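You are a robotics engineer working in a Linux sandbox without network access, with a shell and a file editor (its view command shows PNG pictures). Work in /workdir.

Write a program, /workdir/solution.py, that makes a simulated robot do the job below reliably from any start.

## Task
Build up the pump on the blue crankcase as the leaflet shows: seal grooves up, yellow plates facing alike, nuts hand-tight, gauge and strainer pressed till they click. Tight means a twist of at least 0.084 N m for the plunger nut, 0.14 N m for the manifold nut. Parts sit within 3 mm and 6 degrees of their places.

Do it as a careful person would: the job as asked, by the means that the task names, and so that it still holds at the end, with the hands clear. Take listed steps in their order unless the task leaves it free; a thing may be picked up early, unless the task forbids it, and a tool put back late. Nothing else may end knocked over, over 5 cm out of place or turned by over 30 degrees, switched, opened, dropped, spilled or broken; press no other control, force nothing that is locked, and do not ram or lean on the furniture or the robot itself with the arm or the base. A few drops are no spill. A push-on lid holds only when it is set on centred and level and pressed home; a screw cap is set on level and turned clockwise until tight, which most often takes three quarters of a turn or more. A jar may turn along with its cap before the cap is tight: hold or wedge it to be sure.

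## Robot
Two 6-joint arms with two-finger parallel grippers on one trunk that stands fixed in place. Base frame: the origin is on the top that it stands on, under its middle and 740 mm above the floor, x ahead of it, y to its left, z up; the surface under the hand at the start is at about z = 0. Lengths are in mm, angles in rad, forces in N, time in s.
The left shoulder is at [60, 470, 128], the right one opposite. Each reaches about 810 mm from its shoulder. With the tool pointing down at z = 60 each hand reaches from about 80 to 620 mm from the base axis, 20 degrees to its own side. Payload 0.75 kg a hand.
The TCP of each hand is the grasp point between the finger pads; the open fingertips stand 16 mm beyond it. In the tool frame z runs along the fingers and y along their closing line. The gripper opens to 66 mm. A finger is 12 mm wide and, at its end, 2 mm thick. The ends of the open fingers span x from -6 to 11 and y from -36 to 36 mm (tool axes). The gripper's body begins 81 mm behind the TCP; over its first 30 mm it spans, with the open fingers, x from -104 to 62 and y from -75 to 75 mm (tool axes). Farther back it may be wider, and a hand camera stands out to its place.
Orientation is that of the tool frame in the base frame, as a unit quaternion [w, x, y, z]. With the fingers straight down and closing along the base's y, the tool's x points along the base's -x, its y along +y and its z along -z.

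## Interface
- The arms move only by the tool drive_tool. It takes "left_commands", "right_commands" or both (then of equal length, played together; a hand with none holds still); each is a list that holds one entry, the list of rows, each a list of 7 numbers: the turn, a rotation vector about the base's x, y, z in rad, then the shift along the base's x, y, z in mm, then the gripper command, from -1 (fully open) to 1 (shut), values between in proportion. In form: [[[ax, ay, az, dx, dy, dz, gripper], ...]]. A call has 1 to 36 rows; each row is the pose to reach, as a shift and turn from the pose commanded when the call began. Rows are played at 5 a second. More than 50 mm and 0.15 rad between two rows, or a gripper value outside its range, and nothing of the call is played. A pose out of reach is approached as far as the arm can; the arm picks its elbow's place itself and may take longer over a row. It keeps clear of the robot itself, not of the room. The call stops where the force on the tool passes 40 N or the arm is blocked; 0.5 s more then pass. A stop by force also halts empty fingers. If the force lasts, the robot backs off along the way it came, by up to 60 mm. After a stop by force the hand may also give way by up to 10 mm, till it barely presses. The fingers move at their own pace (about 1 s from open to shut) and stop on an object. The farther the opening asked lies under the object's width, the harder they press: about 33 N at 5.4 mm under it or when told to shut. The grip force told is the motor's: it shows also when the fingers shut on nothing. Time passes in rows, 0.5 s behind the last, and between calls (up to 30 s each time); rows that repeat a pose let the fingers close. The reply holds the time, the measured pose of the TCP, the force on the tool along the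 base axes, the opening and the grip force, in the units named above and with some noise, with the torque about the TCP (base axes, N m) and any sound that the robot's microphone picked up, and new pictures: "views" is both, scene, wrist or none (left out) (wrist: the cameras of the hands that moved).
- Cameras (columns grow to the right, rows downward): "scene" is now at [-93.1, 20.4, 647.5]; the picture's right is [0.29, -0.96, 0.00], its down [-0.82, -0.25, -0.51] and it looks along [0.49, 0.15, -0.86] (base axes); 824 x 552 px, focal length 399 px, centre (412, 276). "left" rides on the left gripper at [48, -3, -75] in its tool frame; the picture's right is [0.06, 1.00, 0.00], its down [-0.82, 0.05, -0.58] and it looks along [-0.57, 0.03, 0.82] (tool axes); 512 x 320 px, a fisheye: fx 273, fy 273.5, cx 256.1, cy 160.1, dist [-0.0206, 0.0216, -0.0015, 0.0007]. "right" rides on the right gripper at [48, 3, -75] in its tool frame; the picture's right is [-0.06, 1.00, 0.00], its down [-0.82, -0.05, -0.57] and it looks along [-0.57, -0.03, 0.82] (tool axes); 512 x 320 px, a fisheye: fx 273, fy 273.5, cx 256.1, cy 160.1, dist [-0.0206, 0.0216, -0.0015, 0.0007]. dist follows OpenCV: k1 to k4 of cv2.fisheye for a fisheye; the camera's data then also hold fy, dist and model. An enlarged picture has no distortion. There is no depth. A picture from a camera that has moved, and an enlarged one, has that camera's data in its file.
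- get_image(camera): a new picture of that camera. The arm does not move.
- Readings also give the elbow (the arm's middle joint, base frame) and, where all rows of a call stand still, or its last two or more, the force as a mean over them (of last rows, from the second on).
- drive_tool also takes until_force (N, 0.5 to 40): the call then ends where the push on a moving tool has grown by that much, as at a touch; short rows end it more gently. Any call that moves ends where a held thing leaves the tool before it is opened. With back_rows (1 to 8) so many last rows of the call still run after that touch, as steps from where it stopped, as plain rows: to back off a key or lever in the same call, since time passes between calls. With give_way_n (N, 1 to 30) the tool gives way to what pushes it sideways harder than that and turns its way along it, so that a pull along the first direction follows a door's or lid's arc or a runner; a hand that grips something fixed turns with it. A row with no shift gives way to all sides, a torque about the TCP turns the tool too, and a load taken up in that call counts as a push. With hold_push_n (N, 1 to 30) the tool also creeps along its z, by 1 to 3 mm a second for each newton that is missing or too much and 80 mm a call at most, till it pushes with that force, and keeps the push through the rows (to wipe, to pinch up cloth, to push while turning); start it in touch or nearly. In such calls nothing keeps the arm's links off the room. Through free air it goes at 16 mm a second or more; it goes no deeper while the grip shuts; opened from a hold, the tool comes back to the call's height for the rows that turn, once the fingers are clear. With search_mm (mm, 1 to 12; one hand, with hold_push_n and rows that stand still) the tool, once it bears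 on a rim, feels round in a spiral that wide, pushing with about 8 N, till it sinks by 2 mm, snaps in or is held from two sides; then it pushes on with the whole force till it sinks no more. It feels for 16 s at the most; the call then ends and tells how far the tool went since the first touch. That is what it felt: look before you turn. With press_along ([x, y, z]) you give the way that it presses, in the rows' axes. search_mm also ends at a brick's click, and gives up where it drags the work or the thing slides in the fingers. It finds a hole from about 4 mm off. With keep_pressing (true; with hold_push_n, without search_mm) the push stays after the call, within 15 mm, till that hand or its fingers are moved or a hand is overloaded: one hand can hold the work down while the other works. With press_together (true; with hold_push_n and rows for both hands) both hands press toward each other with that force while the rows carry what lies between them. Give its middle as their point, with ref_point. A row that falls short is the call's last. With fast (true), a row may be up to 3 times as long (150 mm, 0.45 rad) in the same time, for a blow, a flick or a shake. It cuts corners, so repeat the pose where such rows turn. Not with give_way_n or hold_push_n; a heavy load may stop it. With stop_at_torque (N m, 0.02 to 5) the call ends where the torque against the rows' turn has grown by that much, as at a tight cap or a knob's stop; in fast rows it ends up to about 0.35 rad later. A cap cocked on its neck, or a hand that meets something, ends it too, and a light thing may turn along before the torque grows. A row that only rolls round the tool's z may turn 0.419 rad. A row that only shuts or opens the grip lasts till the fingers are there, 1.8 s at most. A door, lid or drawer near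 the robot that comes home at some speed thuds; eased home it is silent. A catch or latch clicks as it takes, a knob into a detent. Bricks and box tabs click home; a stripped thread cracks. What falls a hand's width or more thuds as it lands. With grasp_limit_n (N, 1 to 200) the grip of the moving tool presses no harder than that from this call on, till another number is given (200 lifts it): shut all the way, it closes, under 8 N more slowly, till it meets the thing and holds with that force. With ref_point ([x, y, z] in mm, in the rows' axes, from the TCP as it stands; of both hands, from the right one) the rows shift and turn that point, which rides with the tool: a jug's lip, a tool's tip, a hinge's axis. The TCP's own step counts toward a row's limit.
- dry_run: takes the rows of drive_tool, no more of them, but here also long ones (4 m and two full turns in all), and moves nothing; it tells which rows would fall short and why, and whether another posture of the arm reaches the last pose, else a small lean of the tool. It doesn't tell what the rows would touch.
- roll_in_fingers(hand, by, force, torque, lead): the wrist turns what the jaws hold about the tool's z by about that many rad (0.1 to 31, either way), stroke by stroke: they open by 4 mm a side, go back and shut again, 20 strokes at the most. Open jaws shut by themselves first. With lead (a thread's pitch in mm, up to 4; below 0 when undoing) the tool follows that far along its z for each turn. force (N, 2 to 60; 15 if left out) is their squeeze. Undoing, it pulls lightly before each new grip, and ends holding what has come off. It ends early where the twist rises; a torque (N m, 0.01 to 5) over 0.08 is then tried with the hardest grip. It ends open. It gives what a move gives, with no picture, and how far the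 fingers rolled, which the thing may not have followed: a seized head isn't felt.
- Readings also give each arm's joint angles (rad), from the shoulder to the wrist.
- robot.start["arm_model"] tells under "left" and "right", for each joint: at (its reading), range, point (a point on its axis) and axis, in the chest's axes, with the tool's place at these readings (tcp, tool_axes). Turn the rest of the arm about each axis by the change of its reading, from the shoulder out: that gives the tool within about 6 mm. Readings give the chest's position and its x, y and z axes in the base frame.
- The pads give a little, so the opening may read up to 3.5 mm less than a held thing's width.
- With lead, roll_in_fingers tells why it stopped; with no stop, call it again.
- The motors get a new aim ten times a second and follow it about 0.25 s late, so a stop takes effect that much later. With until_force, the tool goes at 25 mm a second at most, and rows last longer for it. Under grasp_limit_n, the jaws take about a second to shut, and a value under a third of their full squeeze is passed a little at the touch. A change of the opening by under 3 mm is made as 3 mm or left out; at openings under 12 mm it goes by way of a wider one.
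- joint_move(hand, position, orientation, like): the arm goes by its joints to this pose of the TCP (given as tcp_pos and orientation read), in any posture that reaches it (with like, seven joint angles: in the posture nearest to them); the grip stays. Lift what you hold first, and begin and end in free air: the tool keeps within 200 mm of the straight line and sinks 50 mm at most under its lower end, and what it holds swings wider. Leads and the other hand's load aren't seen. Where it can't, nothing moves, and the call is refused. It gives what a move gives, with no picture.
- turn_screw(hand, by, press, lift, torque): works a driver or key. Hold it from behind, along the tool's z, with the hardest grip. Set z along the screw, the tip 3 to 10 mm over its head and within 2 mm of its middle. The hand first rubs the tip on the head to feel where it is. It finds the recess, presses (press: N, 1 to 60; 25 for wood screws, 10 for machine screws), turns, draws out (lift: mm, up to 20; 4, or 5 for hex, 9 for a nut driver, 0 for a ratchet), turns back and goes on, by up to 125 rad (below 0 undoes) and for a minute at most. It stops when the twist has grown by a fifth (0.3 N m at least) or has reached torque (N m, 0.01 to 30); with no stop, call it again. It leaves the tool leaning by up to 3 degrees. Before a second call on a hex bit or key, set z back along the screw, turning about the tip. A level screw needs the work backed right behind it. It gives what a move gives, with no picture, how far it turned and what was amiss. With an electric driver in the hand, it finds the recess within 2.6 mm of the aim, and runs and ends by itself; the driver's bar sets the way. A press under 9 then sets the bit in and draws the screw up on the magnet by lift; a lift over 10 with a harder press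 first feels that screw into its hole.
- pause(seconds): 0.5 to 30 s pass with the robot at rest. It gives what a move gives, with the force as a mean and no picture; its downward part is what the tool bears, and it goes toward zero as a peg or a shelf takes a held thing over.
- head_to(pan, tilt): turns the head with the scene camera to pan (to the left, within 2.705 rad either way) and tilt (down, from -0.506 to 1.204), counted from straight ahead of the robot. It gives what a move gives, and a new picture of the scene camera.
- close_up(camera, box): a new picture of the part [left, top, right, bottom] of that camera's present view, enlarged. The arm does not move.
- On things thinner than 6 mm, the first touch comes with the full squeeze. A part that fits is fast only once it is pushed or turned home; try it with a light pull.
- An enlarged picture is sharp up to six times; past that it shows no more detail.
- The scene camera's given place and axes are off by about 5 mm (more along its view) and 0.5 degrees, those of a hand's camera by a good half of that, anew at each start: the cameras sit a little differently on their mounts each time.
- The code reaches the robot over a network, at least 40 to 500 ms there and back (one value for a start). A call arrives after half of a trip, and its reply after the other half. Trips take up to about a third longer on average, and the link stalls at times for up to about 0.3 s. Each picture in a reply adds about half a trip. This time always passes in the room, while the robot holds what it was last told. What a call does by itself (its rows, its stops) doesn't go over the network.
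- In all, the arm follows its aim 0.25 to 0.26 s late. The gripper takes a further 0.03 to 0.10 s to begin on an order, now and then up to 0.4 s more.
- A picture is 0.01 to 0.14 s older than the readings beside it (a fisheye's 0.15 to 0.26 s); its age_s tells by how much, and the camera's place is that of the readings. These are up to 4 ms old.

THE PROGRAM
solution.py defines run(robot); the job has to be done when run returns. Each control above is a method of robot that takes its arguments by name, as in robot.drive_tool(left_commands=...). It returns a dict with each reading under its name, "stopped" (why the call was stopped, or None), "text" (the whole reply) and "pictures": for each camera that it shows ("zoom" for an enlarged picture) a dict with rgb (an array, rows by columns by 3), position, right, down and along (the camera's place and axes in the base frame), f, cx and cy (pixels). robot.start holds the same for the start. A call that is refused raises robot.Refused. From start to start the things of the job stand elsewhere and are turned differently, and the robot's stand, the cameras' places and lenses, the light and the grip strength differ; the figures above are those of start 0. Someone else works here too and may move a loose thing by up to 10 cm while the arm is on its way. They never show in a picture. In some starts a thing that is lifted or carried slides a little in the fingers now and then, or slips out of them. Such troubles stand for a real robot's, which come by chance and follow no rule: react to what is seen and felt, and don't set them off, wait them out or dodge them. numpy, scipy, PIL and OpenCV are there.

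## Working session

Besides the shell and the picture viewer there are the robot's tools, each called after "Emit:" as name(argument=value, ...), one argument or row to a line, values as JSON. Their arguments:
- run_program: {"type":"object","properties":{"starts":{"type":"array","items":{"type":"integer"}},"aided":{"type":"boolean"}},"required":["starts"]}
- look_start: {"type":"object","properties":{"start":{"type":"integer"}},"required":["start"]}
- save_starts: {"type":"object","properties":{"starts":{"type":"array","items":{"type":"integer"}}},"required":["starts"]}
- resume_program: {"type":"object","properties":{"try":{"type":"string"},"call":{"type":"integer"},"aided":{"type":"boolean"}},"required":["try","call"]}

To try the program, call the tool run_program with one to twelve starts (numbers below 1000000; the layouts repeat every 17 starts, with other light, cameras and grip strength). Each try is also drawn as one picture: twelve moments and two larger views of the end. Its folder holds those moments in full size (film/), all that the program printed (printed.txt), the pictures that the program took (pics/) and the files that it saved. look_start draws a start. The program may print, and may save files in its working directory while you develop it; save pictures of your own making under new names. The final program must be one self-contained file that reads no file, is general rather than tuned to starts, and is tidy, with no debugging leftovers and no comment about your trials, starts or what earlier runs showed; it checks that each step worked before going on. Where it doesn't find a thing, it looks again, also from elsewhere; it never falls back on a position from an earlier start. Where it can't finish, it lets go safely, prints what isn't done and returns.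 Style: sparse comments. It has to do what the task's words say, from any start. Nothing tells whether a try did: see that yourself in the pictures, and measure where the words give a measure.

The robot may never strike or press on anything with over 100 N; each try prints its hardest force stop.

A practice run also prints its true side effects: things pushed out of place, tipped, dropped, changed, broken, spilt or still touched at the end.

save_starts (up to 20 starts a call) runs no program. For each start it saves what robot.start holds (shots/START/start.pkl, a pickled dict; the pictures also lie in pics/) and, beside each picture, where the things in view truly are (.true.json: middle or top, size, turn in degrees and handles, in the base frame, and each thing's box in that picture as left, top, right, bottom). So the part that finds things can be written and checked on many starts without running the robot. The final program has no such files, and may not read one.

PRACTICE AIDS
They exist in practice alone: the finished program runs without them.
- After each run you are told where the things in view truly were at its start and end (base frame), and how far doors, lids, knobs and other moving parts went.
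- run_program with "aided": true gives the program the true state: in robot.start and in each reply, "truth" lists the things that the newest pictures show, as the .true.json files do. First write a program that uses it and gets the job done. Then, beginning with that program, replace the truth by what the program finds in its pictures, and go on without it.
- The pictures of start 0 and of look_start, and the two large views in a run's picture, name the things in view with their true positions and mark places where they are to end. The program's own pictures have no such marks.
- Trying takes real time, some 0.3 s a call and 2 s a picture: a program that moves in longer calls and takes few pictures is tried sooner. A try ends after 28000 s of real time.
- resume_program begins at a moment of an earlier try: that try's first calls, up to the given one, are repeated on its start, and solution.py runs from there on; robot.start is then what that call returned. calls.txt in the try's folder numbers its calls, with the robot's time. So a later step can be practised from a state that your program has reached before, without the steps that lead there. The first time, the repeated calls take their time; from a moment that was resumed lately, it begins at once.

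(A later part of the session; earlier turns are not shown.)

View /workdir/tmp/o.png

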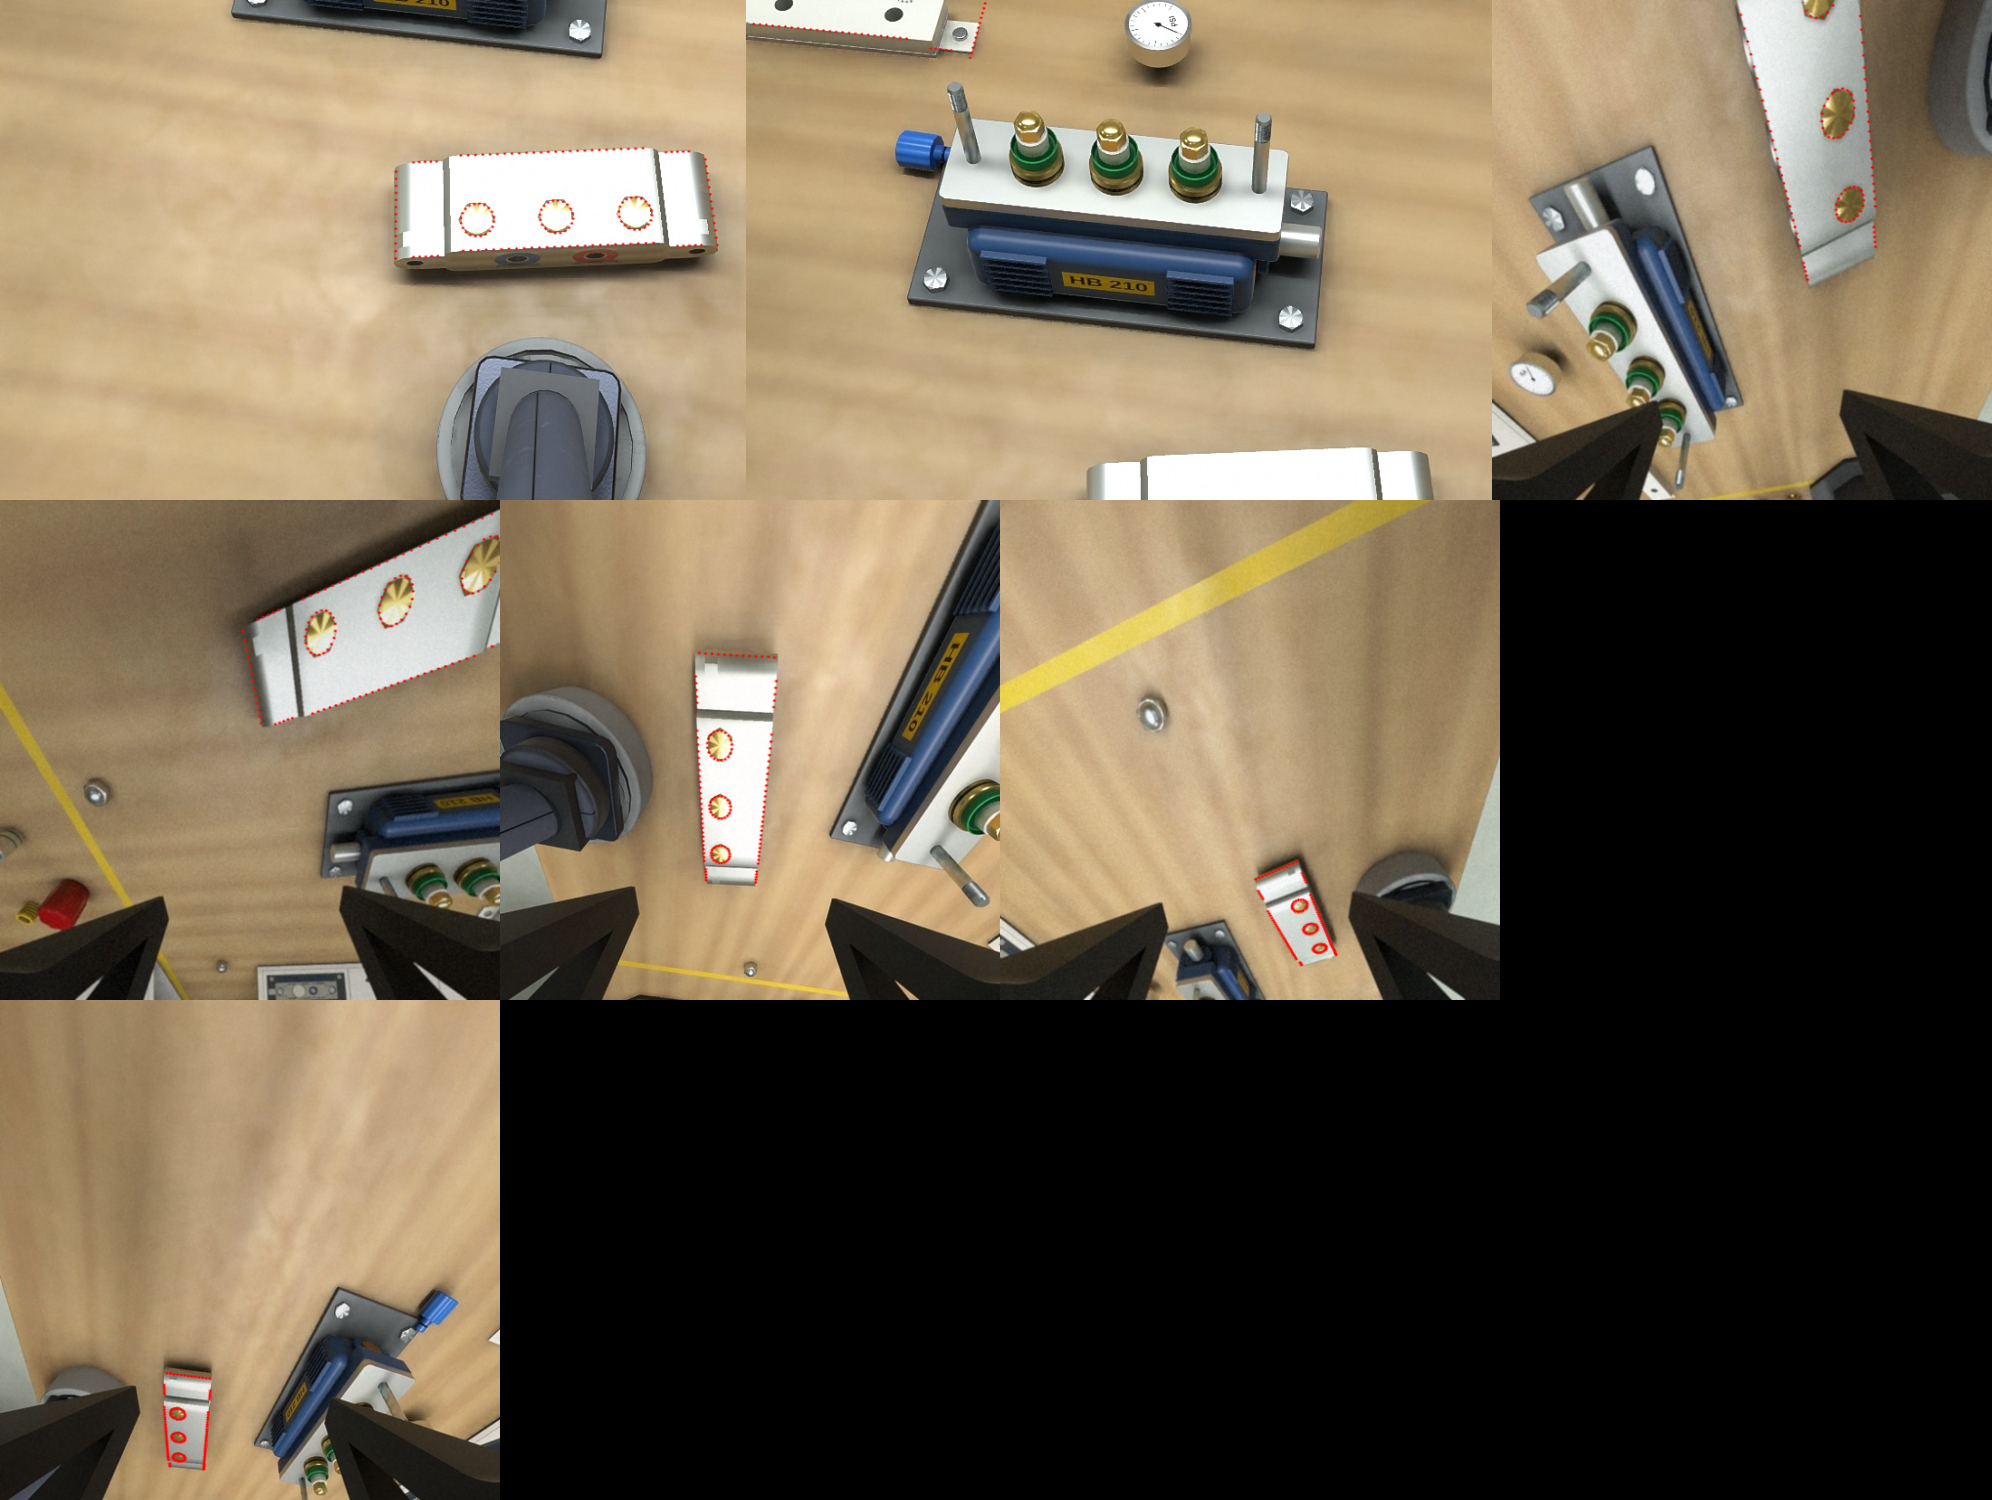

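```bash
cd /workdir; wc -l dev/p*.py; cat dev/p1_core.py dev/p2_parts.py
```

```text
   399 dev/p1_core.py
   205 dev/p2_parts.py
   381 dev/p3_arm.py
   147 dev/p4_bench.py
   121 dev/p4b_spot.py
   245 dev/p5_job.py
   335 dev/p6_handle.py
   250 dev/p7_run.py
    93 dev/p8_main.py
  2176 total
"""Builds the plunger pump on the blue crankcase. Lengths in mm, angles in rad."""
import itertools
import re

import cv2
import numpy as np
from scipy.spatial.transform import Rotation

UP = np.array([0.0, 0.0, 1.0])
SPINS = np.arange(24) * np.pi / 12


class Trouble(Exception):
    """A step did not work."""


# ---------------------------------------------------------------- frames

def vec(*values):
    return np.array(values, float)


def norm(v):
    return float(np.linalg.norm(v))


def unit(v):
    return v / (norm(v) + 1e-18)


def wrap(angle, period=2 * np.pi):
    return (angle + period / 2) % period - period / 2


def rot_x(a):
    return np.array([[1, 0, 0], [0, np.cos(a), -np.sin(a)], [0, np.sin(a), np.cos(a)]])


def rot_y(a):
    return np.array([[np.cos(a), 0, np.sin(a)], [0, 1, 0], [-np.sin(a), 0, np.cos(a)]])


def rot_z(a):
    return np.array([[np.cos(a), -np.sin(a), 0], [np.sin(a), np.cos(a), 0], [0, 0, 1]])


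def turn(w):
    return cv2.Rodrigues(np.array(w, float))[0]


def turn_of(R):
    axis, cosine = vec(R[2, 1] - R[1, 2], R[0, 2] - R[2, 0], R[1, 0] - R[0, 1]) / 2, (np.trace(R) - 1) / 2
    return unit(axis) * np.arctan2(norm(axis), cosine) if cosine > -0.9 else Rotation.from_matrix(R).as_rotvec()


def turn_onto(a, b):
    """The least rotation that takes direction a to direction b."""
    axis = np.cross(a, b)
    return turn(unit(axis) * np.arctan2(norm(axis), a @ b))


def frame(p=(0, 0, 0), R=np.eye(3)):
    T = np.eye(4)
    T[:3, :3], T[:3, 3] = R, p
    return T


def inv(T):
    return frame(-T[:3, :3].T @ T[:3, 3], T[:3, :3].T)


def carry(T, points):
    return np.asarray(points, float) @ T[:3, :3].T + T[:3, 3]


def shifted(T, by):
    return frame(T[:3, 3] + by, T[:3, :3])


def spun(pose, angles):
    return [pose @ frame(R=rot_z(angle)) for angle in angles]


def nudge(x):
    return frame(x[:3], turn(x[3:]))


def nudge_of(T):
    return np.r_[T[:3, 3], turn_of(T[:3, :3])]


def yaw_of(T):
    return float(np.arctan2(T[1, 0], T[0, 0]))


def tilt_of(T):
    return float(np.arccos(np.clip(T[2, 2], -1, 1)))


def facing(yaw, pitch=0.0, roll=0.0):
    """Tool axes with the fingers down and the camera looking along yaw; pitch lowers the camera's side."""
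    return rot_z(yaw) @ np.diag([-1.0, 1.0, -1.0]) @ rot_y(-pitch) @ rot_x(roll)


# ---------------------------------------------------------------- shapes

class Shape:
    """Edges to look for, and the solids that may hide them."""

    def __init__(self):
        self.points, self.tangents = np.zeros((0, 3)), np.zeros((0, 3))
        self.posts, self.blocks, self.domes = [], [], []

    def add(self, points, tangents):
        self.points, self.tangents = np.vstack([self.points, points]), np.vstack([self.tangents, tangents])
        return self

    def ring(self, r, z, at=(0, 0), count=36):
        a = (np.arange(count) + 0.5) * 2 * np.pi / count
        c, s = np.cos(a), np.sin(a)
        return self.add(np.c_[at[0] + r * c, at[1] + r * s, z + 0 * a], np.c_[-s, c, 0 * a])

    def line(self, a, b, gap=4.0):
        a, b = np.array(a, float), np.array(b, float)
        count = max(2, round(norm(b - a) / gap))
        t = (np.arange(count)[:, None] + 0.5) / count
        return self.add(a + (b - a) * t, np.tile(unit(b - a), (count, 1)))

    def outline(self, half_x, half_y, z, corner, gap=4.0):
        for s in (-1, 1):
            self.line((s * half_x, corner - half_y, z), (s * half_x, half_y - corner, z), gap)
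            self.line((corner - half_x, s * half_y, z), (half_x - corner, s * half_y, z), gap)
        return self

    def post(self, r, z0, z1, at=(0, 0), sides=0):
        """An upright cylinder; sides is the number of edge points on each flank."""
        self.posts.append((at[0], at[1], r, z0, z1, sides))
        return self

    def hexagon(self, across, z0, z1):
        """A prism with flats toward +y and -y."""
        corners = [across / np.sqrt(3) * vec(np.cos(a), np.sin(a), 0) for a in np.arange(7) * np.pi / 3]
        for a, b in zip(corners, corners[1:]):
            self.line(a + z0 * UP, b + z0 * UP, across / 9).line(a + z0 * UP, a + (z1 - 0.7) * UP, (z1 - z0) / 5)
            self.line(a + (z1 - 0.35) * UP, b + (z1 - 0.35) * UP, across / 9)
        return self.post(across / 2, z0, z1 - 0.5)

    def dome(self, r, z, rise):
        self.domes.append((r, z, rise))
        return self.post(0.85 * r, z, z + 0.5 * rise).post(0.5 * r, z, z + 0.85 * rise)

    def block(self, low, high):
        self.blocks.append((np.array(low, float), np.array(high, float)))
        return self

    def join(self, other, at=(0, 0, 0), edges=True):
        if edges:
            self.add(other.points + at, other.tangents)
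        for x, y, r, z0, z1, sides in other.posts:
            self.post(r, z0 + at[2], z1 + at[2], (x + at[0], y + at[1]), sides * edges)
        for low, high in other.blocks:
            self.block(low + at, high + at)
        return self

    def squashed(self, scale):
        """Pressed along y to this share of its width, and bulging along x."""
        shape, stretch = Shape(), vec(1.25 - 0.25 * scale, scale, 1)
        shape.posts = [(x, y, r * scale, *rest) for x, y, r, *rest in self.posts]
        return shape.add(self.points * stretch, self.tangents * stretch)

    def clearance(self, points):
        """The least level distance from the points to the posts that stand higher than they are."""
        return min(np.min(np.hypot(points[:, 0] - x, points[:, 1] - y) - r, where=points[:, 2] < z1, initial=np.inf)
                   for x, y, r, _, z1, _ in self.posts)

    def hides(self, points, eye, slack=0.25):
        ray = eye - points + 1e-9
        hidden = np.zeros(len(points), bool)
        a = (ray[:, :2] ** 2).sum(1)
        for x, y, r, z0, z1, _ in self.posts:
            off = points[:, :2] - (x, y)
            b = (off * ray[:, :2]).sum(1)
            d = b * b - a * ((off ** 2).sum(1) - (r - slack) ** 2)
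            root = np.sqrt(np.maximum(d, 0))
            t0, t1 = (z0 + slack - points[:, 2]) / ray[:, 2], (z1 - slack - points[:, 2]) / ray[:, 2]
            enter = np.maximum(np.maximum((-b - root) / a, np.minimum(t0, t1)), 0)
            hidden |= (d > 0) & (np.minimum(np.minimum((root - b) / a, np.maximum(t0, t1)), 1) > enter)
        for low, high in self.blocks:
            t0, t1 = (low + slack - points) / ray, (high - slack - points) / ray
            hidden |= np.minimum(np.maximum(t0, t1).min(1), 1) > np.maximum(np.minimum(t0, t1).max(1), 0)
        return hidden

    def edges(self, eye):
        points, tangents = [self.points], [self.tangents]
        for x, y, r, z0, z1, sides in self.posts:
            away = np.hypot(eye[0] - x, eye[1] - y)
            if sides and away > 1.5 * r:
                for s in (-1, 1):
                    a = np.arctan2(eye[1] - y, eye[0] - x) + s * np.arccos(r / away)
                    z = z0 + (z1 - z0) * (np.arange(sides) + 0.5) / sides
                    points.append(np.c_[x + r * np.cos(a) + 0 * z, y + r * np.sin(a) + 0 * z, z])
                    tangents.append(np.tile(UP, (sides, 1)))
        for r, z, rise in self.domes:
            way = unit((eye - z * UP) / (r, r, rise))
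            side = unit(np.cross(way, UP))
            a = np.linspace(0.25, np.pi - 0.25, 14)[:, None]
            points.append((np.cos(a) * side + np.sin(a) * np.cross(side, way)) * (r, r, rise) + z * UP)
            tangents.append((np.cos(a) * np.cross(side, way) - np.sin(a) * side) * (r, r, rise))
        points, tangents = np.vstack(points), np.vstack(tangents)
        seen = ~self.hides(points, eye)
        return points[seen], tangents[seen]


def solids(shape, pose):
    """For each solid of a shape, the corners of its foot and of its top."""
    circle = np.c_[np.cos(np.arange(16) * np.pi / 8), np.sin(np.arange(16) * np.pi / 8)]
    outlines = [(circle * r + (x, y), z0, z1) for x, y, r, z0, z1, _ in shape.posts]
    outlines += [(np.array([(a[0], b[1]) for a in (low, high) for b in (low, high)]), low[2], high[2])
                 for low, high in shape.blocks]
    return [carry(pose, [(x, y, z) for x, y in outline for z in (z0, z1)]) for outline, z0, z1 in outlines]


# ---------------------------------------------------------------- pictures

def picture_pose(picture):
    u, _, v = np.linalg.svd(np.array([picture["right"], picture["down"], picture["along"]], float).T)
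    return frame(picture["position"], u @ v)


def pick_up(image, uv):
    uv = np.atleast_2d(uv).astype(np.float32)
    flat = uv[None] if uv.ndim == 2 else uv
    out = cv2.remap(image, flat[..., 0], flat[..., 1], cv2.INTER_LINEAR, borderMode=cv2.BORDER_REPLICATE)
    return out[0] if uv.ndim == 2 else out


def direction_field(image, floor=0.02):
    """Per pixel, the doubled edge direction, of length near 1 on a clear edge."""
    gx, gy = cv2.Sobel(image, -1, 1, 0) / 8, cv2.Sobel(image, -1, 0, 1) / 8
    xx, xy, yy = (gx * gx).sum(2), (gx * gy).sum(2), (gy * gy).sum(2)
    scale = xx + yy + floor ** 2
    return (xx - yy) / scale, 2 * xy / scale


class Fit:
    def __init__(self, pose, information, share, count):
        self.pose, self.information, self.share, self.count = pose, information, share, count
        self.merit = count * share ** 3


class View:
    """An undistorted picture and the pose of its camera."""

    def __init__(self, picture, pose=None, scale=1.0):
        self.rgb = cv2.resize(np.ascontiguousarray(picture["rgb"][..., :3]), None, fx=scale, fy=scale, interpolation=cv2.INTER_AREA)
        self.f, self.centre = scale * picture["f"], scale * vec(picture["cx"], picture["cy"]) - 0.5
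        self.pose = picture_pose(picture) if pose is None else pose
        self.image = cv2.GaussianBlur(np.sqrt(self.rgb.astype(np.float32) / 255), (0, 0), 0.7)
        self.open = np.zeros(self.rgb.shape[:2], np.float32)
        self.open[3:-3, 3:-3] = 1
        self.fields = {}

    @property
    def eye(self):
        return self.pose[:3, 3]

    def pixels(self, local):
        return self.f * local[..., :2] / np.maximum(local[..., 2:], 1e-3) + self.centre

    def project(self, points):
        return self.pixels(carry(inv(self.pose), points))

    def onto(self, uv, z):
        ray = self.pose[:3, :3] @ np.r_[(np.asarray(uv) - self.centre) / self.f, 1]
        return self.eye + ray * (z - self.eye[2]) / ray[2]

    def shows(self, uv):
        return pick_up(self.open, uv) > 0.99

    def cover(self, points, margin=3):
        """Marks the hull of these points as hidden."""
        uv = np.clip(self.project(points), -1e4, 1e4).astype(np.int32)
        hull = cv2.convexHull(uv)
        cv2.fillConvexPoly(self.open, hull, 0)
        cv2.polylines(self.open, [hull], True, 0, 2 * margin)
        self.fields = {}

    def from_above(self, image, low, size, z, cell):
        """The image as it falls on the plane z; rows run along y, columns along x."""
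        K = np.array([[self.f, 0, self.centre[0]], [0, self.f, self.centre[1]], [0, 0, 1]])
        H = K @ inv(self.pose)[:3] @ np.array([[cell, 0, low[0]], [0, cell, low[1]], [0, 0, z], [0, 0, 1]])
        return cv2.warpPerspective(image, H, tuple(int(s) for s in size), flags=cv2.INTER_LINEAR | cv2.WARP_INVERSE_MAP)

    def tints(self, table=None):
        """Per pixel, how much redder, yellower and brighter than the wood it is; table marks where wood is expected."""
        log = np.log(cv2.GaussianBlur(self.image, (0, 0), 0.5) + 0.02)
        tints = np.dstack([log[..., 0] - log[..., 1], log[..., 1] - log[..., 2], log.mean(2)])
        sample = tints[::3, ::3][(self.open if table is None else table)[::3, ::3] > 0]
        warm = sample[(sample[:, 0] > 0.02) & (sample[:, 1] > 0.07) & (sample[:, 2] > -0.8)]
        return self.without_tape(tints - np.median(warm if len(warm) > 50 else tints.reshape(-1, 3), axis=0))

    def without_tape(self, tints):
        """Makes long yellow strips look like wood. What touches them and is redder or greener stays."""
        green = tints[..., 0] < -0.2
        _, labels, boxes, _ = cv2.connectedComponentsWithStats(np.uint8((tints[..., 1] > 0.06) & ~green))
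        scale, lengths = self.f / self.eye[2], np.hypot(boxes[:, 2], boxes[:, 3])
        for label in np.nonzero((lengths > 60 * scale) & (boxes[:, 4] < 22 * scale * lengths))[0]:
            strip = labels == label
            redder = tints[..., 0] > np.median(tints[strip, 0]) + 0.03
            tints[(cv2.dilate(np.uint8(strip), np.ones((3, 3))) > 0) & ~redder & ~green & bool(label)] = 0
        return tints

    def trace(self, shape, pose):
        """The shape's visible edge points, their pixels and the edge normals there."""
        to_camera = inv(self.pose) @ pose
        points, tangents = shape.edges(inv(to_camera)[:3, 3])
        uv = self.pixels(carry(to_camera, points))
        along = self.pixels(carry(to_camera, points + 0.01 * tangents)) - uv
        along /= np.linalg.norm(along, axis=1, keepdims=True) + 1e-12
        return points, uv, np.c_[-along[:, 1], along[:, 0]]

    def search(self, shape, pose, radius, plane=None):
        """Slides the shape by up to radius mm, square to plane or to the view, to where its edges match best."""
        points, uv, normals = self.trace(shape, pose)
        depth = carry(inv(self.pose) @ pose, points)[:, 2].mean()
        shrink = 1.25 ** max(0, round(np.log(self.f / depth / 1.5) / np.log(1.25)))
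        size = (np.array(self.rgb.shape[1::-1]) / shrink).astype(int)
        scale = size / np.array(self.rgb.shape[1::-1])
        r = int(radius * self.f / depth / shrink) + 1
        if shrink not in self.fields:
            small = cv2.GaussianBlur(cv2.resize(self.image, size, interpolation=cv2.INTER_AREA), (0, 0), 0.7)
            clear = cv2.resize(self.open, size, interpolation=cv2.INTER_AREA)
            self.fields[shrink] = [cv2.GaussianBlur(field, (0, 0), 0.8) * clear for field in direction_field(small)]
        fields = [cv2.copyMakeBorder(field, *[2 * r + 2] * 4, cv2.BORDER_CONSTANT) for field in self.fields[shrink]]
        votes = np.zeros((2 * r + 1, 2 * r + 1), np.float32)
        for (u, v), (x, y) in zip(np.round((uv + 0.5) * scale - 0.5).astype(int) + r + 2, normals):
            if 0 <= u < fields[0].shape[1] - 2 * r and 0 <= v < fields[0].shape[0] - 2 * r:
                window = np.s_[v:v + 2 * r + 1, u:u + 2 * r + 1]
                votes += (x * x - y * y) * fields[0][window] + 2 * x * y * fields[1][window]
        row, column = np.unravel_index(votes.argmax(), votes.shape)
        slide = np.r_[(vec(column, row) - r) / scale * depth / self.f, 0]
        slide, sight = self.pose[:3, :3] @ slide, carry(pose, points).mean(0) - self.eye
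        return shifted(pose, slide if plane is None else slide - (sight + slide) * (slide @ plane) / ((sight + slide) @ plane))

    def nearest_edges(self, uv, normals, reach):
        steps = np.arange(-reach - 1, reach + 1.01, 0.5)
        line = uv[:, None] + steps[None, :, None] * normals[:, None]
        across = normals[:, None, ::-1] * (1.5, -1.5)
        profile = sum(pick_up(self.image, line + k * across) for k in (-1, 0, 1)) / 3
        slope, steps = np.linalg.norm(profile[:, 2:] - profile[:, :-2], axis=2), steps[1:-1]
        peak = (slope[:, 1:-1] > slope[:, 2:]) & (slope[:, 1:-1] >= slope[:, :-2])
        merit = peak * np.minimum(slope[:, 1:-1], 0.07) * np.exp(-0.5 * (steps[1:-1] / (0.7 * reach)) ** 2)
        k, i = np.arange(len(uv)), merit.argmax(1) + 1
        a, b, c = slope[k, i - 1], slope[k, i], slope[k, i + 1]
        offset = steps[i] + 0.25 * (a - c) / np.minimum(a - 2 * b + c, -1e-6)
        strength = np.clip((b - 0.012) / 0.03, 0, 1) * (merit.max(1) > 0)
        return np.where(strength > 0, offset, 0), strength

    def fit(self, shape, pose, spread, prior=None, reaches=(8, 5, 3, 2)):
        """Moves the pose till the shape's edges lie on the picture's; spread is the doubt about prior."""
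        prior = pose if prior is None else prior
        stiffness = np.diag(1 / np.array(spread, float) ** 2)
        for reach in reaches:
            points, uv, normals = self.trace(shape, pose)
            keep = self.shows(uv) if len(uv) else []
            if np.sum(keep) < 6:
                return Fit(pose, np.zeros((6, 6)), 0.0, 0)
            points, uv, normals = points[keep], uv[keep], normals[keep]
            offset, strength = self.nearest_edges(uv, normals, reach)
            goal, soft = (uv * normals).sum(1) + offset, max(0.6, reach / 4)
            for step in range(5):
                to_camera = inv(self.pose) @ pose
                local = carry(to_camera, points)
                miss = goal - (self.pixels(local) * normals).sum(1)
                pull = np.c_[normals, -(normals * local[:, :2]).sum(1) / local[:, 2]] * self.f / local[:, 2:]
                pull = pull @ to_camera[:3, :3]
                J = np.c_[pull, np.cross(points, pull)]
                weight = strength / (1 + (miss / (soft * max(1, 3 - step))) ** 2) / (2 * soft) ** 2
                information = J.T @ (J * weight[:, None])
                gradient = J.T @ (weight * miss) + stiffness @ nudge_of(inv(pose) @ prior)
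                pose = pose @ nudge(np.linalg.solve(information + stiffness, gradient))
        matched = strength * (np.abs(miss) < 1.2)
        return Fit(pose, information, float(matched.mean()), float(matched.sum()))

    def best_fit(self, shape, poses, spread):
        fits = [self.fit(shape, pose, spread, reaches=(14, 10, 6, 4, 3, 2)) for pose in poses]
        return max(fits, key=lambda fit: fit.count)

    def locate(self, shape, pose, radius, spread, turns=(0,), enough=0.7, plane=None):
        """Search and fit, from the pose turned (about plane or the view) by each of turns till one fits well."""
        best = None
        for angle in turns:
            axis = unit(pose[:3, 3] - self.eye) if plane is None else plane
            start = frame(pose[:3, 3], turn(angle * axis) @ pose[:3, :3])
            fit = self.fit(shape, self.search(shape, start, radius, plane), spread, reaches=(14, 10, 6, 4, 3, 2))
            best = fit if best is None or fit.count > best.count else best
            if best.share > enough:
                break
        return best


# ---------------------------------------------------------------- the pump

DECK, ROD_TOP, CROWN, STUD_TOP = 82.0, 121.4, 134.0, 146.3
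RODS, STUDS = (-42.0, 0.0, 42.0), (-76.0, 76.0)


def crankcase_shape():
    """The bare crankcase: y along the row of rods, the yellow plate toward -x."""
    shape = Shape().outline(25.7, 89.6, DECK, 6).outline(50, 115, 8, 4, gap=6)
    shape.block((-25.5, -89, 0), (25.5, 89, DECK - 1.2)).block((-45, -80, 0), (45, 80, 60))
    shape.block((-10, -115, 27), (10, 0, 52)).block((-50, -115, 0), (50, 115, 8))
    for x in (-38, 38):
        shape.post(7, 8, 14, (x, -103)).post(7, 8, 14, (x, 103))
    for y in RODS:
        shape.ring(12.5, DECK, (0, y), 24).ring(3, ROD_TOP, (0, y), 10).post(3.9, DECK - 2, ROD_TOP - 2, (0, y), 8)
    for y in STUDS:
        shape.ring(3, STUD_TOP, (0, y), 10).post(3.85, DECK, STUD_TOP - 3, (0, y), 12)
    return shape


def manifold_outline():
    """The manifold along y, with the edges that its top and its base share."""
    shape = Shape().block((-19, -62, 0), (19, 62, 52)).block((-11.4, -76, 0), (11.4, 76, 52))
    shape.block((-22, -50, 28), (22, 50, 44))
    a = (np.arange(14) + 0.5) * np.pi / 14
    for s in (-1, 1):
        shape.ring(4.4, 52, (0, 76 * s), 16).post(11.4, 0, 52, (0, 76 * s)).line((19.05 * s, -52, 52), (19.05 * s, 52, 52))
        shape.add(np.c_[11.4 * np.cos(a), s * (76 + 11.4 * np.sin(a)), 52 + 0 * a], np.c_[-np.sin(a), s * np.cos(a), 0 * a])
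        for x in (-11.4, 11.4):
            shape.line((x, 65 * s, 52), (x, 76 * s, 52), 3)
    return shape


def manifold_upright():
    """As it sits on the pump: the red port toward -y."""
    shape = manifold_outline()
    for y in (-21, 21):
        shape.ring(12.4, 52, (0, y), 28).ring(5.05, 52, (0, y), 16).ring(6.4, 52, (0, y), 16)
    return shape


def manifold_upside_down():
    shape = manifold_outline()
    for y in RODS:
        shape.ring(14.2, 52, (0, y), 28)
    return shape


def manifold_on_side():
    """With its top, and the brass plugs near that, toward +x."""
    shape = Shape().block((-26, -58, 0), (26, 58, 38)).block((-26, -85, 8), (26, 85, 30))
    for s in (-1, 1):
        shape.line((26 * s, -52, 38), (26 * s, 52, 38)).line((-26, 57 * s, 35), (26, 57 * s, 35))
        shape.line((-26, 86.5 * s, 22), (26, 86.5 * s, 22))
        for x in (-26, 26):
            shape.line((x, 62 * s, 30.4), (x, 78 * s, 30.4), 3)
    for y in RODS:
        shape.ring(8.8, 39, (10.3, y), 20)
    return shape


def turned(rings, *posts):
    shape = Shape()
    for r, z in rings:
        shape.ring(r, z, count=int(np.clip(3 * r, 12, 36)))
    for r, z0, z1, sides in posts:
        shape.post(r, z0, z1, sides=sides)
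    return shape


def dome_nut(across, height, r, rise):
    return Shape().hexagon(across, 0, height).ring(r, height).dome(r, height, rise).ring(3.95, 0, count=24)


def on_side(heading, slant=0.0):
    """The axes of a part that lies with its x up."""
    return rot_z(heading) @ rot_y(np.pi / 2 - slant) @ rot_z(np.pi)


class Kind:
    """A sort of part. It is gripped across width at the height hold, with the force squeeze, by a hand that may lean.

    Its bulk is at the height middle. On its side its axis rises by one of slants."""

    def __init__(self, name, colour, shape, width, height, hold, squeeze, lean=0.4, flats=0, middle=None, slants=(0,)):
        self.name, self.colour, self.shape, self.width, self.height = name, colour, shape, width, height
        self.hold, self.squeeze, self.lean, self.flats, self.slants = hold, squeeze, lean, flats, slants
        self.middle, self.flat_down = middle or height / 2, rot_z(np.pi / 6 * (flats == 6))
        self.size = max(height, 2 * np.abs(shape.points[:, :2]).max())
        self.hull = np.vstack([*solids(shape, np.eye(4)), shape.points[::3] * (1, 1, 0)])
        self.sort, self.then, self.poised = self, self, np.eye(4)

    def afloat(self, pose):
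        return carry(pose, np.vstack([self.shape.points, UP * self.height]))[:, 2].min()

    def rested(self, spot, R):
        """Its pose on the table with these axes and its middle over the spot."""
        T = frame(spot, R) @ frame(-UP * self.middle)
        return shifted(T, -UP * self.afloat(T))

    def standing(self, spot, posture):
        spins = (0, 0.35, 0.7) if self.flats else (0,)
        return [self.rested(spot, rot_z(spin) @ rot_x(np.pi * (posture < 0))) for spin in spins]

    def lying(self, spot, headings):
        return [self.rested(spot, on_side(heading, slant) @ self.flat_down) for slant in self.slants for heading in headings]


class Fallen(Kind):
    """The manifold as it lies after a fall. Rolled by tip about the -x edge of its foot, it drops on into the kind then."""

    def __init__(self, shape, width, height, then, tip):
        super().__init__(then.name, then.colour, shape, width, height, height - 8, then.squeeze, flats=2)
        self.sort, self.then = then.sort, then
        self.poised = frame((height / 2, 0, 0), rot_y(-tip)) @ frame((width / 2, 0, 0))


OIL_SEAL = Kind("oil seal", "black",
                turned([(12, 8.54), (9.42, 9), (5.34, 9), (7.84, 8.3), (12, 0.6), (11.6, 0), (5.2, 0), (4.1, 0)], (12, 0, 8.4, 4)),
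                24, 9, 6.2, 10)
PLUNGER = Kind("ceramic plunger", "white", turned([(8, 29), (7.2, 30), (4.23, 30), (8, 0.45), (7.6, 0), (4.5, 0)], (8, 0, 29, 10)),
               16, 30, 19, 20)
PLUNGER_NUT = Kind("plunger nut", "brass", dome_nut(13, 9.3, 6.2, 3.2), 13, 12.6, 5.5, 27, lean=0, flats=6)
HOUSING = Kind("seal housing", "brass",
               turned([(14, 11.25), (13.32, 12), (8.35, 12), (14, 6.85), (14, 4), (14, 0.05), (9.4, 0)], (14, 0, 11.2, 4)),
               28, 12, 6.5, 20)
WATER_SEAL = Kind("water seal", "green",
                  turned([(12, 8.7), (11.38, 9.3), (8.9, 9.25), (8.09, 9.25), (11.9, 0.7), (8.09, 0)], (12, 0, 8.4, 4)),
                  24, 9.3, 5.8, 3.2)
MANIFOLD = Kind("pump manifold", "steel", manifold_upright(), 40, 52, 34, 200, flats=2)
ON_SIDE = Fallen(manifold_on_side(), 52, 38, MANIFOLD, 1.08)
UPSIDE_DOWN = Fallen(manifold_upside_down(), 38, 52, ON_SIDE, 0.9)
CAP_NUT = Kind("manifold nut", "steel", dome_nut(19, 13.8, 8.9, 5.5), 19, 19.3, 6.5, 27, lean=0, flats=6)
GAUGE = Kind("gauge", "white",
             turned([(20.5, 41.05), (17.95, 41.6), (1.8, 40.1), (20.5, 37.55), (19.5, 22.5), (18, 21), (4.95, 7.45), (4.95, 6.35),
                     (4.95, 1), (3.95, 0)],
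                    (19.5, 22.5, 37.3, 8), (20.5, 37.55, 40.9, 0), (18, 21, 30, 0), (7, 12.8, 22, 0), (4.95, 1, 12.3, 6)),
             40, 41.6, 32, 30, lean=0.8, middle=32, slants=(0, 0.654))
STRAINER = Kind("strainer", "blue", turned([(10.7, 12), (10.5, 33.5), (7.5, 33.5), (4.9, 0.8), (4.9, 5.4)],
                                           (11, 12.6, 33, 10), (4.9, 0, 12.4, 6)), 22, 33.5, 23, 30, lean=0.8, middle=23)
KINDS = (OIL_SEAL, PLUNGER, PLUNGER_NUT, HOUSING, WATER_SEAL, MANIFOLD, CAP_NUT, GAUGE, STRAINER)
PLUGS = (GAUGE, STRAINER)
GROOVES = {OIL_SEAL: (6.6, 10), WATER_SEAL: (8.6, 10.2)}   # the radii between which a seal's face shows its groove


class Part:
    """A loose part; the origin of its pose is the middle of its foot. It may stand in for another in a plan."""

    def __init__(self, kind, pose, merit=1.0, instead=None):
        self.kind, self.pose, self.merit, self.instead = kind, pose, merit, instead
        self.failed, self.reversals = [], 0

    @property
    def middle(self):
        return carry(self.pose, UP * self.kind.middle)

    @property
    def posture(self):
        """1 upright, 0 on its side, -1 upside down."""
        return round(0.7 * self.pose[2, 2])

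    @property
    def heading(self):
        return float(np.arctan2(self.pose[1, 2], self.pose[0, 2]))

    def level_pose(self):
        """The pose made to stand or lie exactly."""
        if self.posture:
            R = turn_onto(self.pose[:3, 2], self.posture * UP) @ self.pose[:3, :3]
        else:
            R = on_side(self.heading, min(self.kind.slants, key=lambda slant: abs(np.sin(slant) - self.pose[2, 2])))
        return frame(self.middle, R) @ frame(-UP * self.kind.middle)


class Seat:
    """A part's place on the pump: its foot at the height z, with the fingers above floor.

    On the way down the foot meets its rod or hole at the height entry, and is surely on once it is bite lower.
    Fingertips that stand span apart press on its top."""

    def __init__(self, kind, y, z, floor, entry, bite, span=0.0):
        self.kind, self.y, self.z, self.floor, self.entry, self.bite, self.span = kind, y, z, floor, entry, bite, span
        self.pose, self.way = frame((0, y, z)), entry - z


SEATS = (*(Seat(OIL_SEAL, y, DECK - 9, DECK, ROD_TOP, 6, 19) for y in RODS),
         *(Seat(PLUNGER, y, DECK + 1, DECK, ROD_TOP, 6, 11) for y in RODS),
         *(Seat(PLUNGER_NUT, y, DECK + 31, DECK + 31, ROD_TOP, 0.5) for y in RODS),
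         *(Seat(HOUSING, y, DECK, DECK, 123, 17, 20) for y in RODS),
         *(Seat(WATER_SEAL, y, DECK + 12, DECK + 12, 124, 7, 19) for y in RODS),
         Seat(MANIFOLD, 0, DECK, DECK, STUD_TOP, 8, 26),
         *(Seat(CAP_NUT, y, CROWN, CROWN, STUD_TOP, 3.5) for y in STUDS),
         Seat(STRAINER, 21, CROWN - 12, CROWN, CROWN, 3.5, 16),
         Seat(GAUGE, -21, CROWN - 12.3, CROWN, CROWN, 3.5, 26))


def unlike_wood(tints):
    red, yellow, bright = np.moveaxis(tints, -1, 0)
    return (np.abs(red) > 0.045) | (np.abs(yellow) > 0.075) | (bright < -0.42)


def blueness(image):
    return image[..., 2] - np.maximum(image[..., 0], image[..., 1] - 0.02)
```

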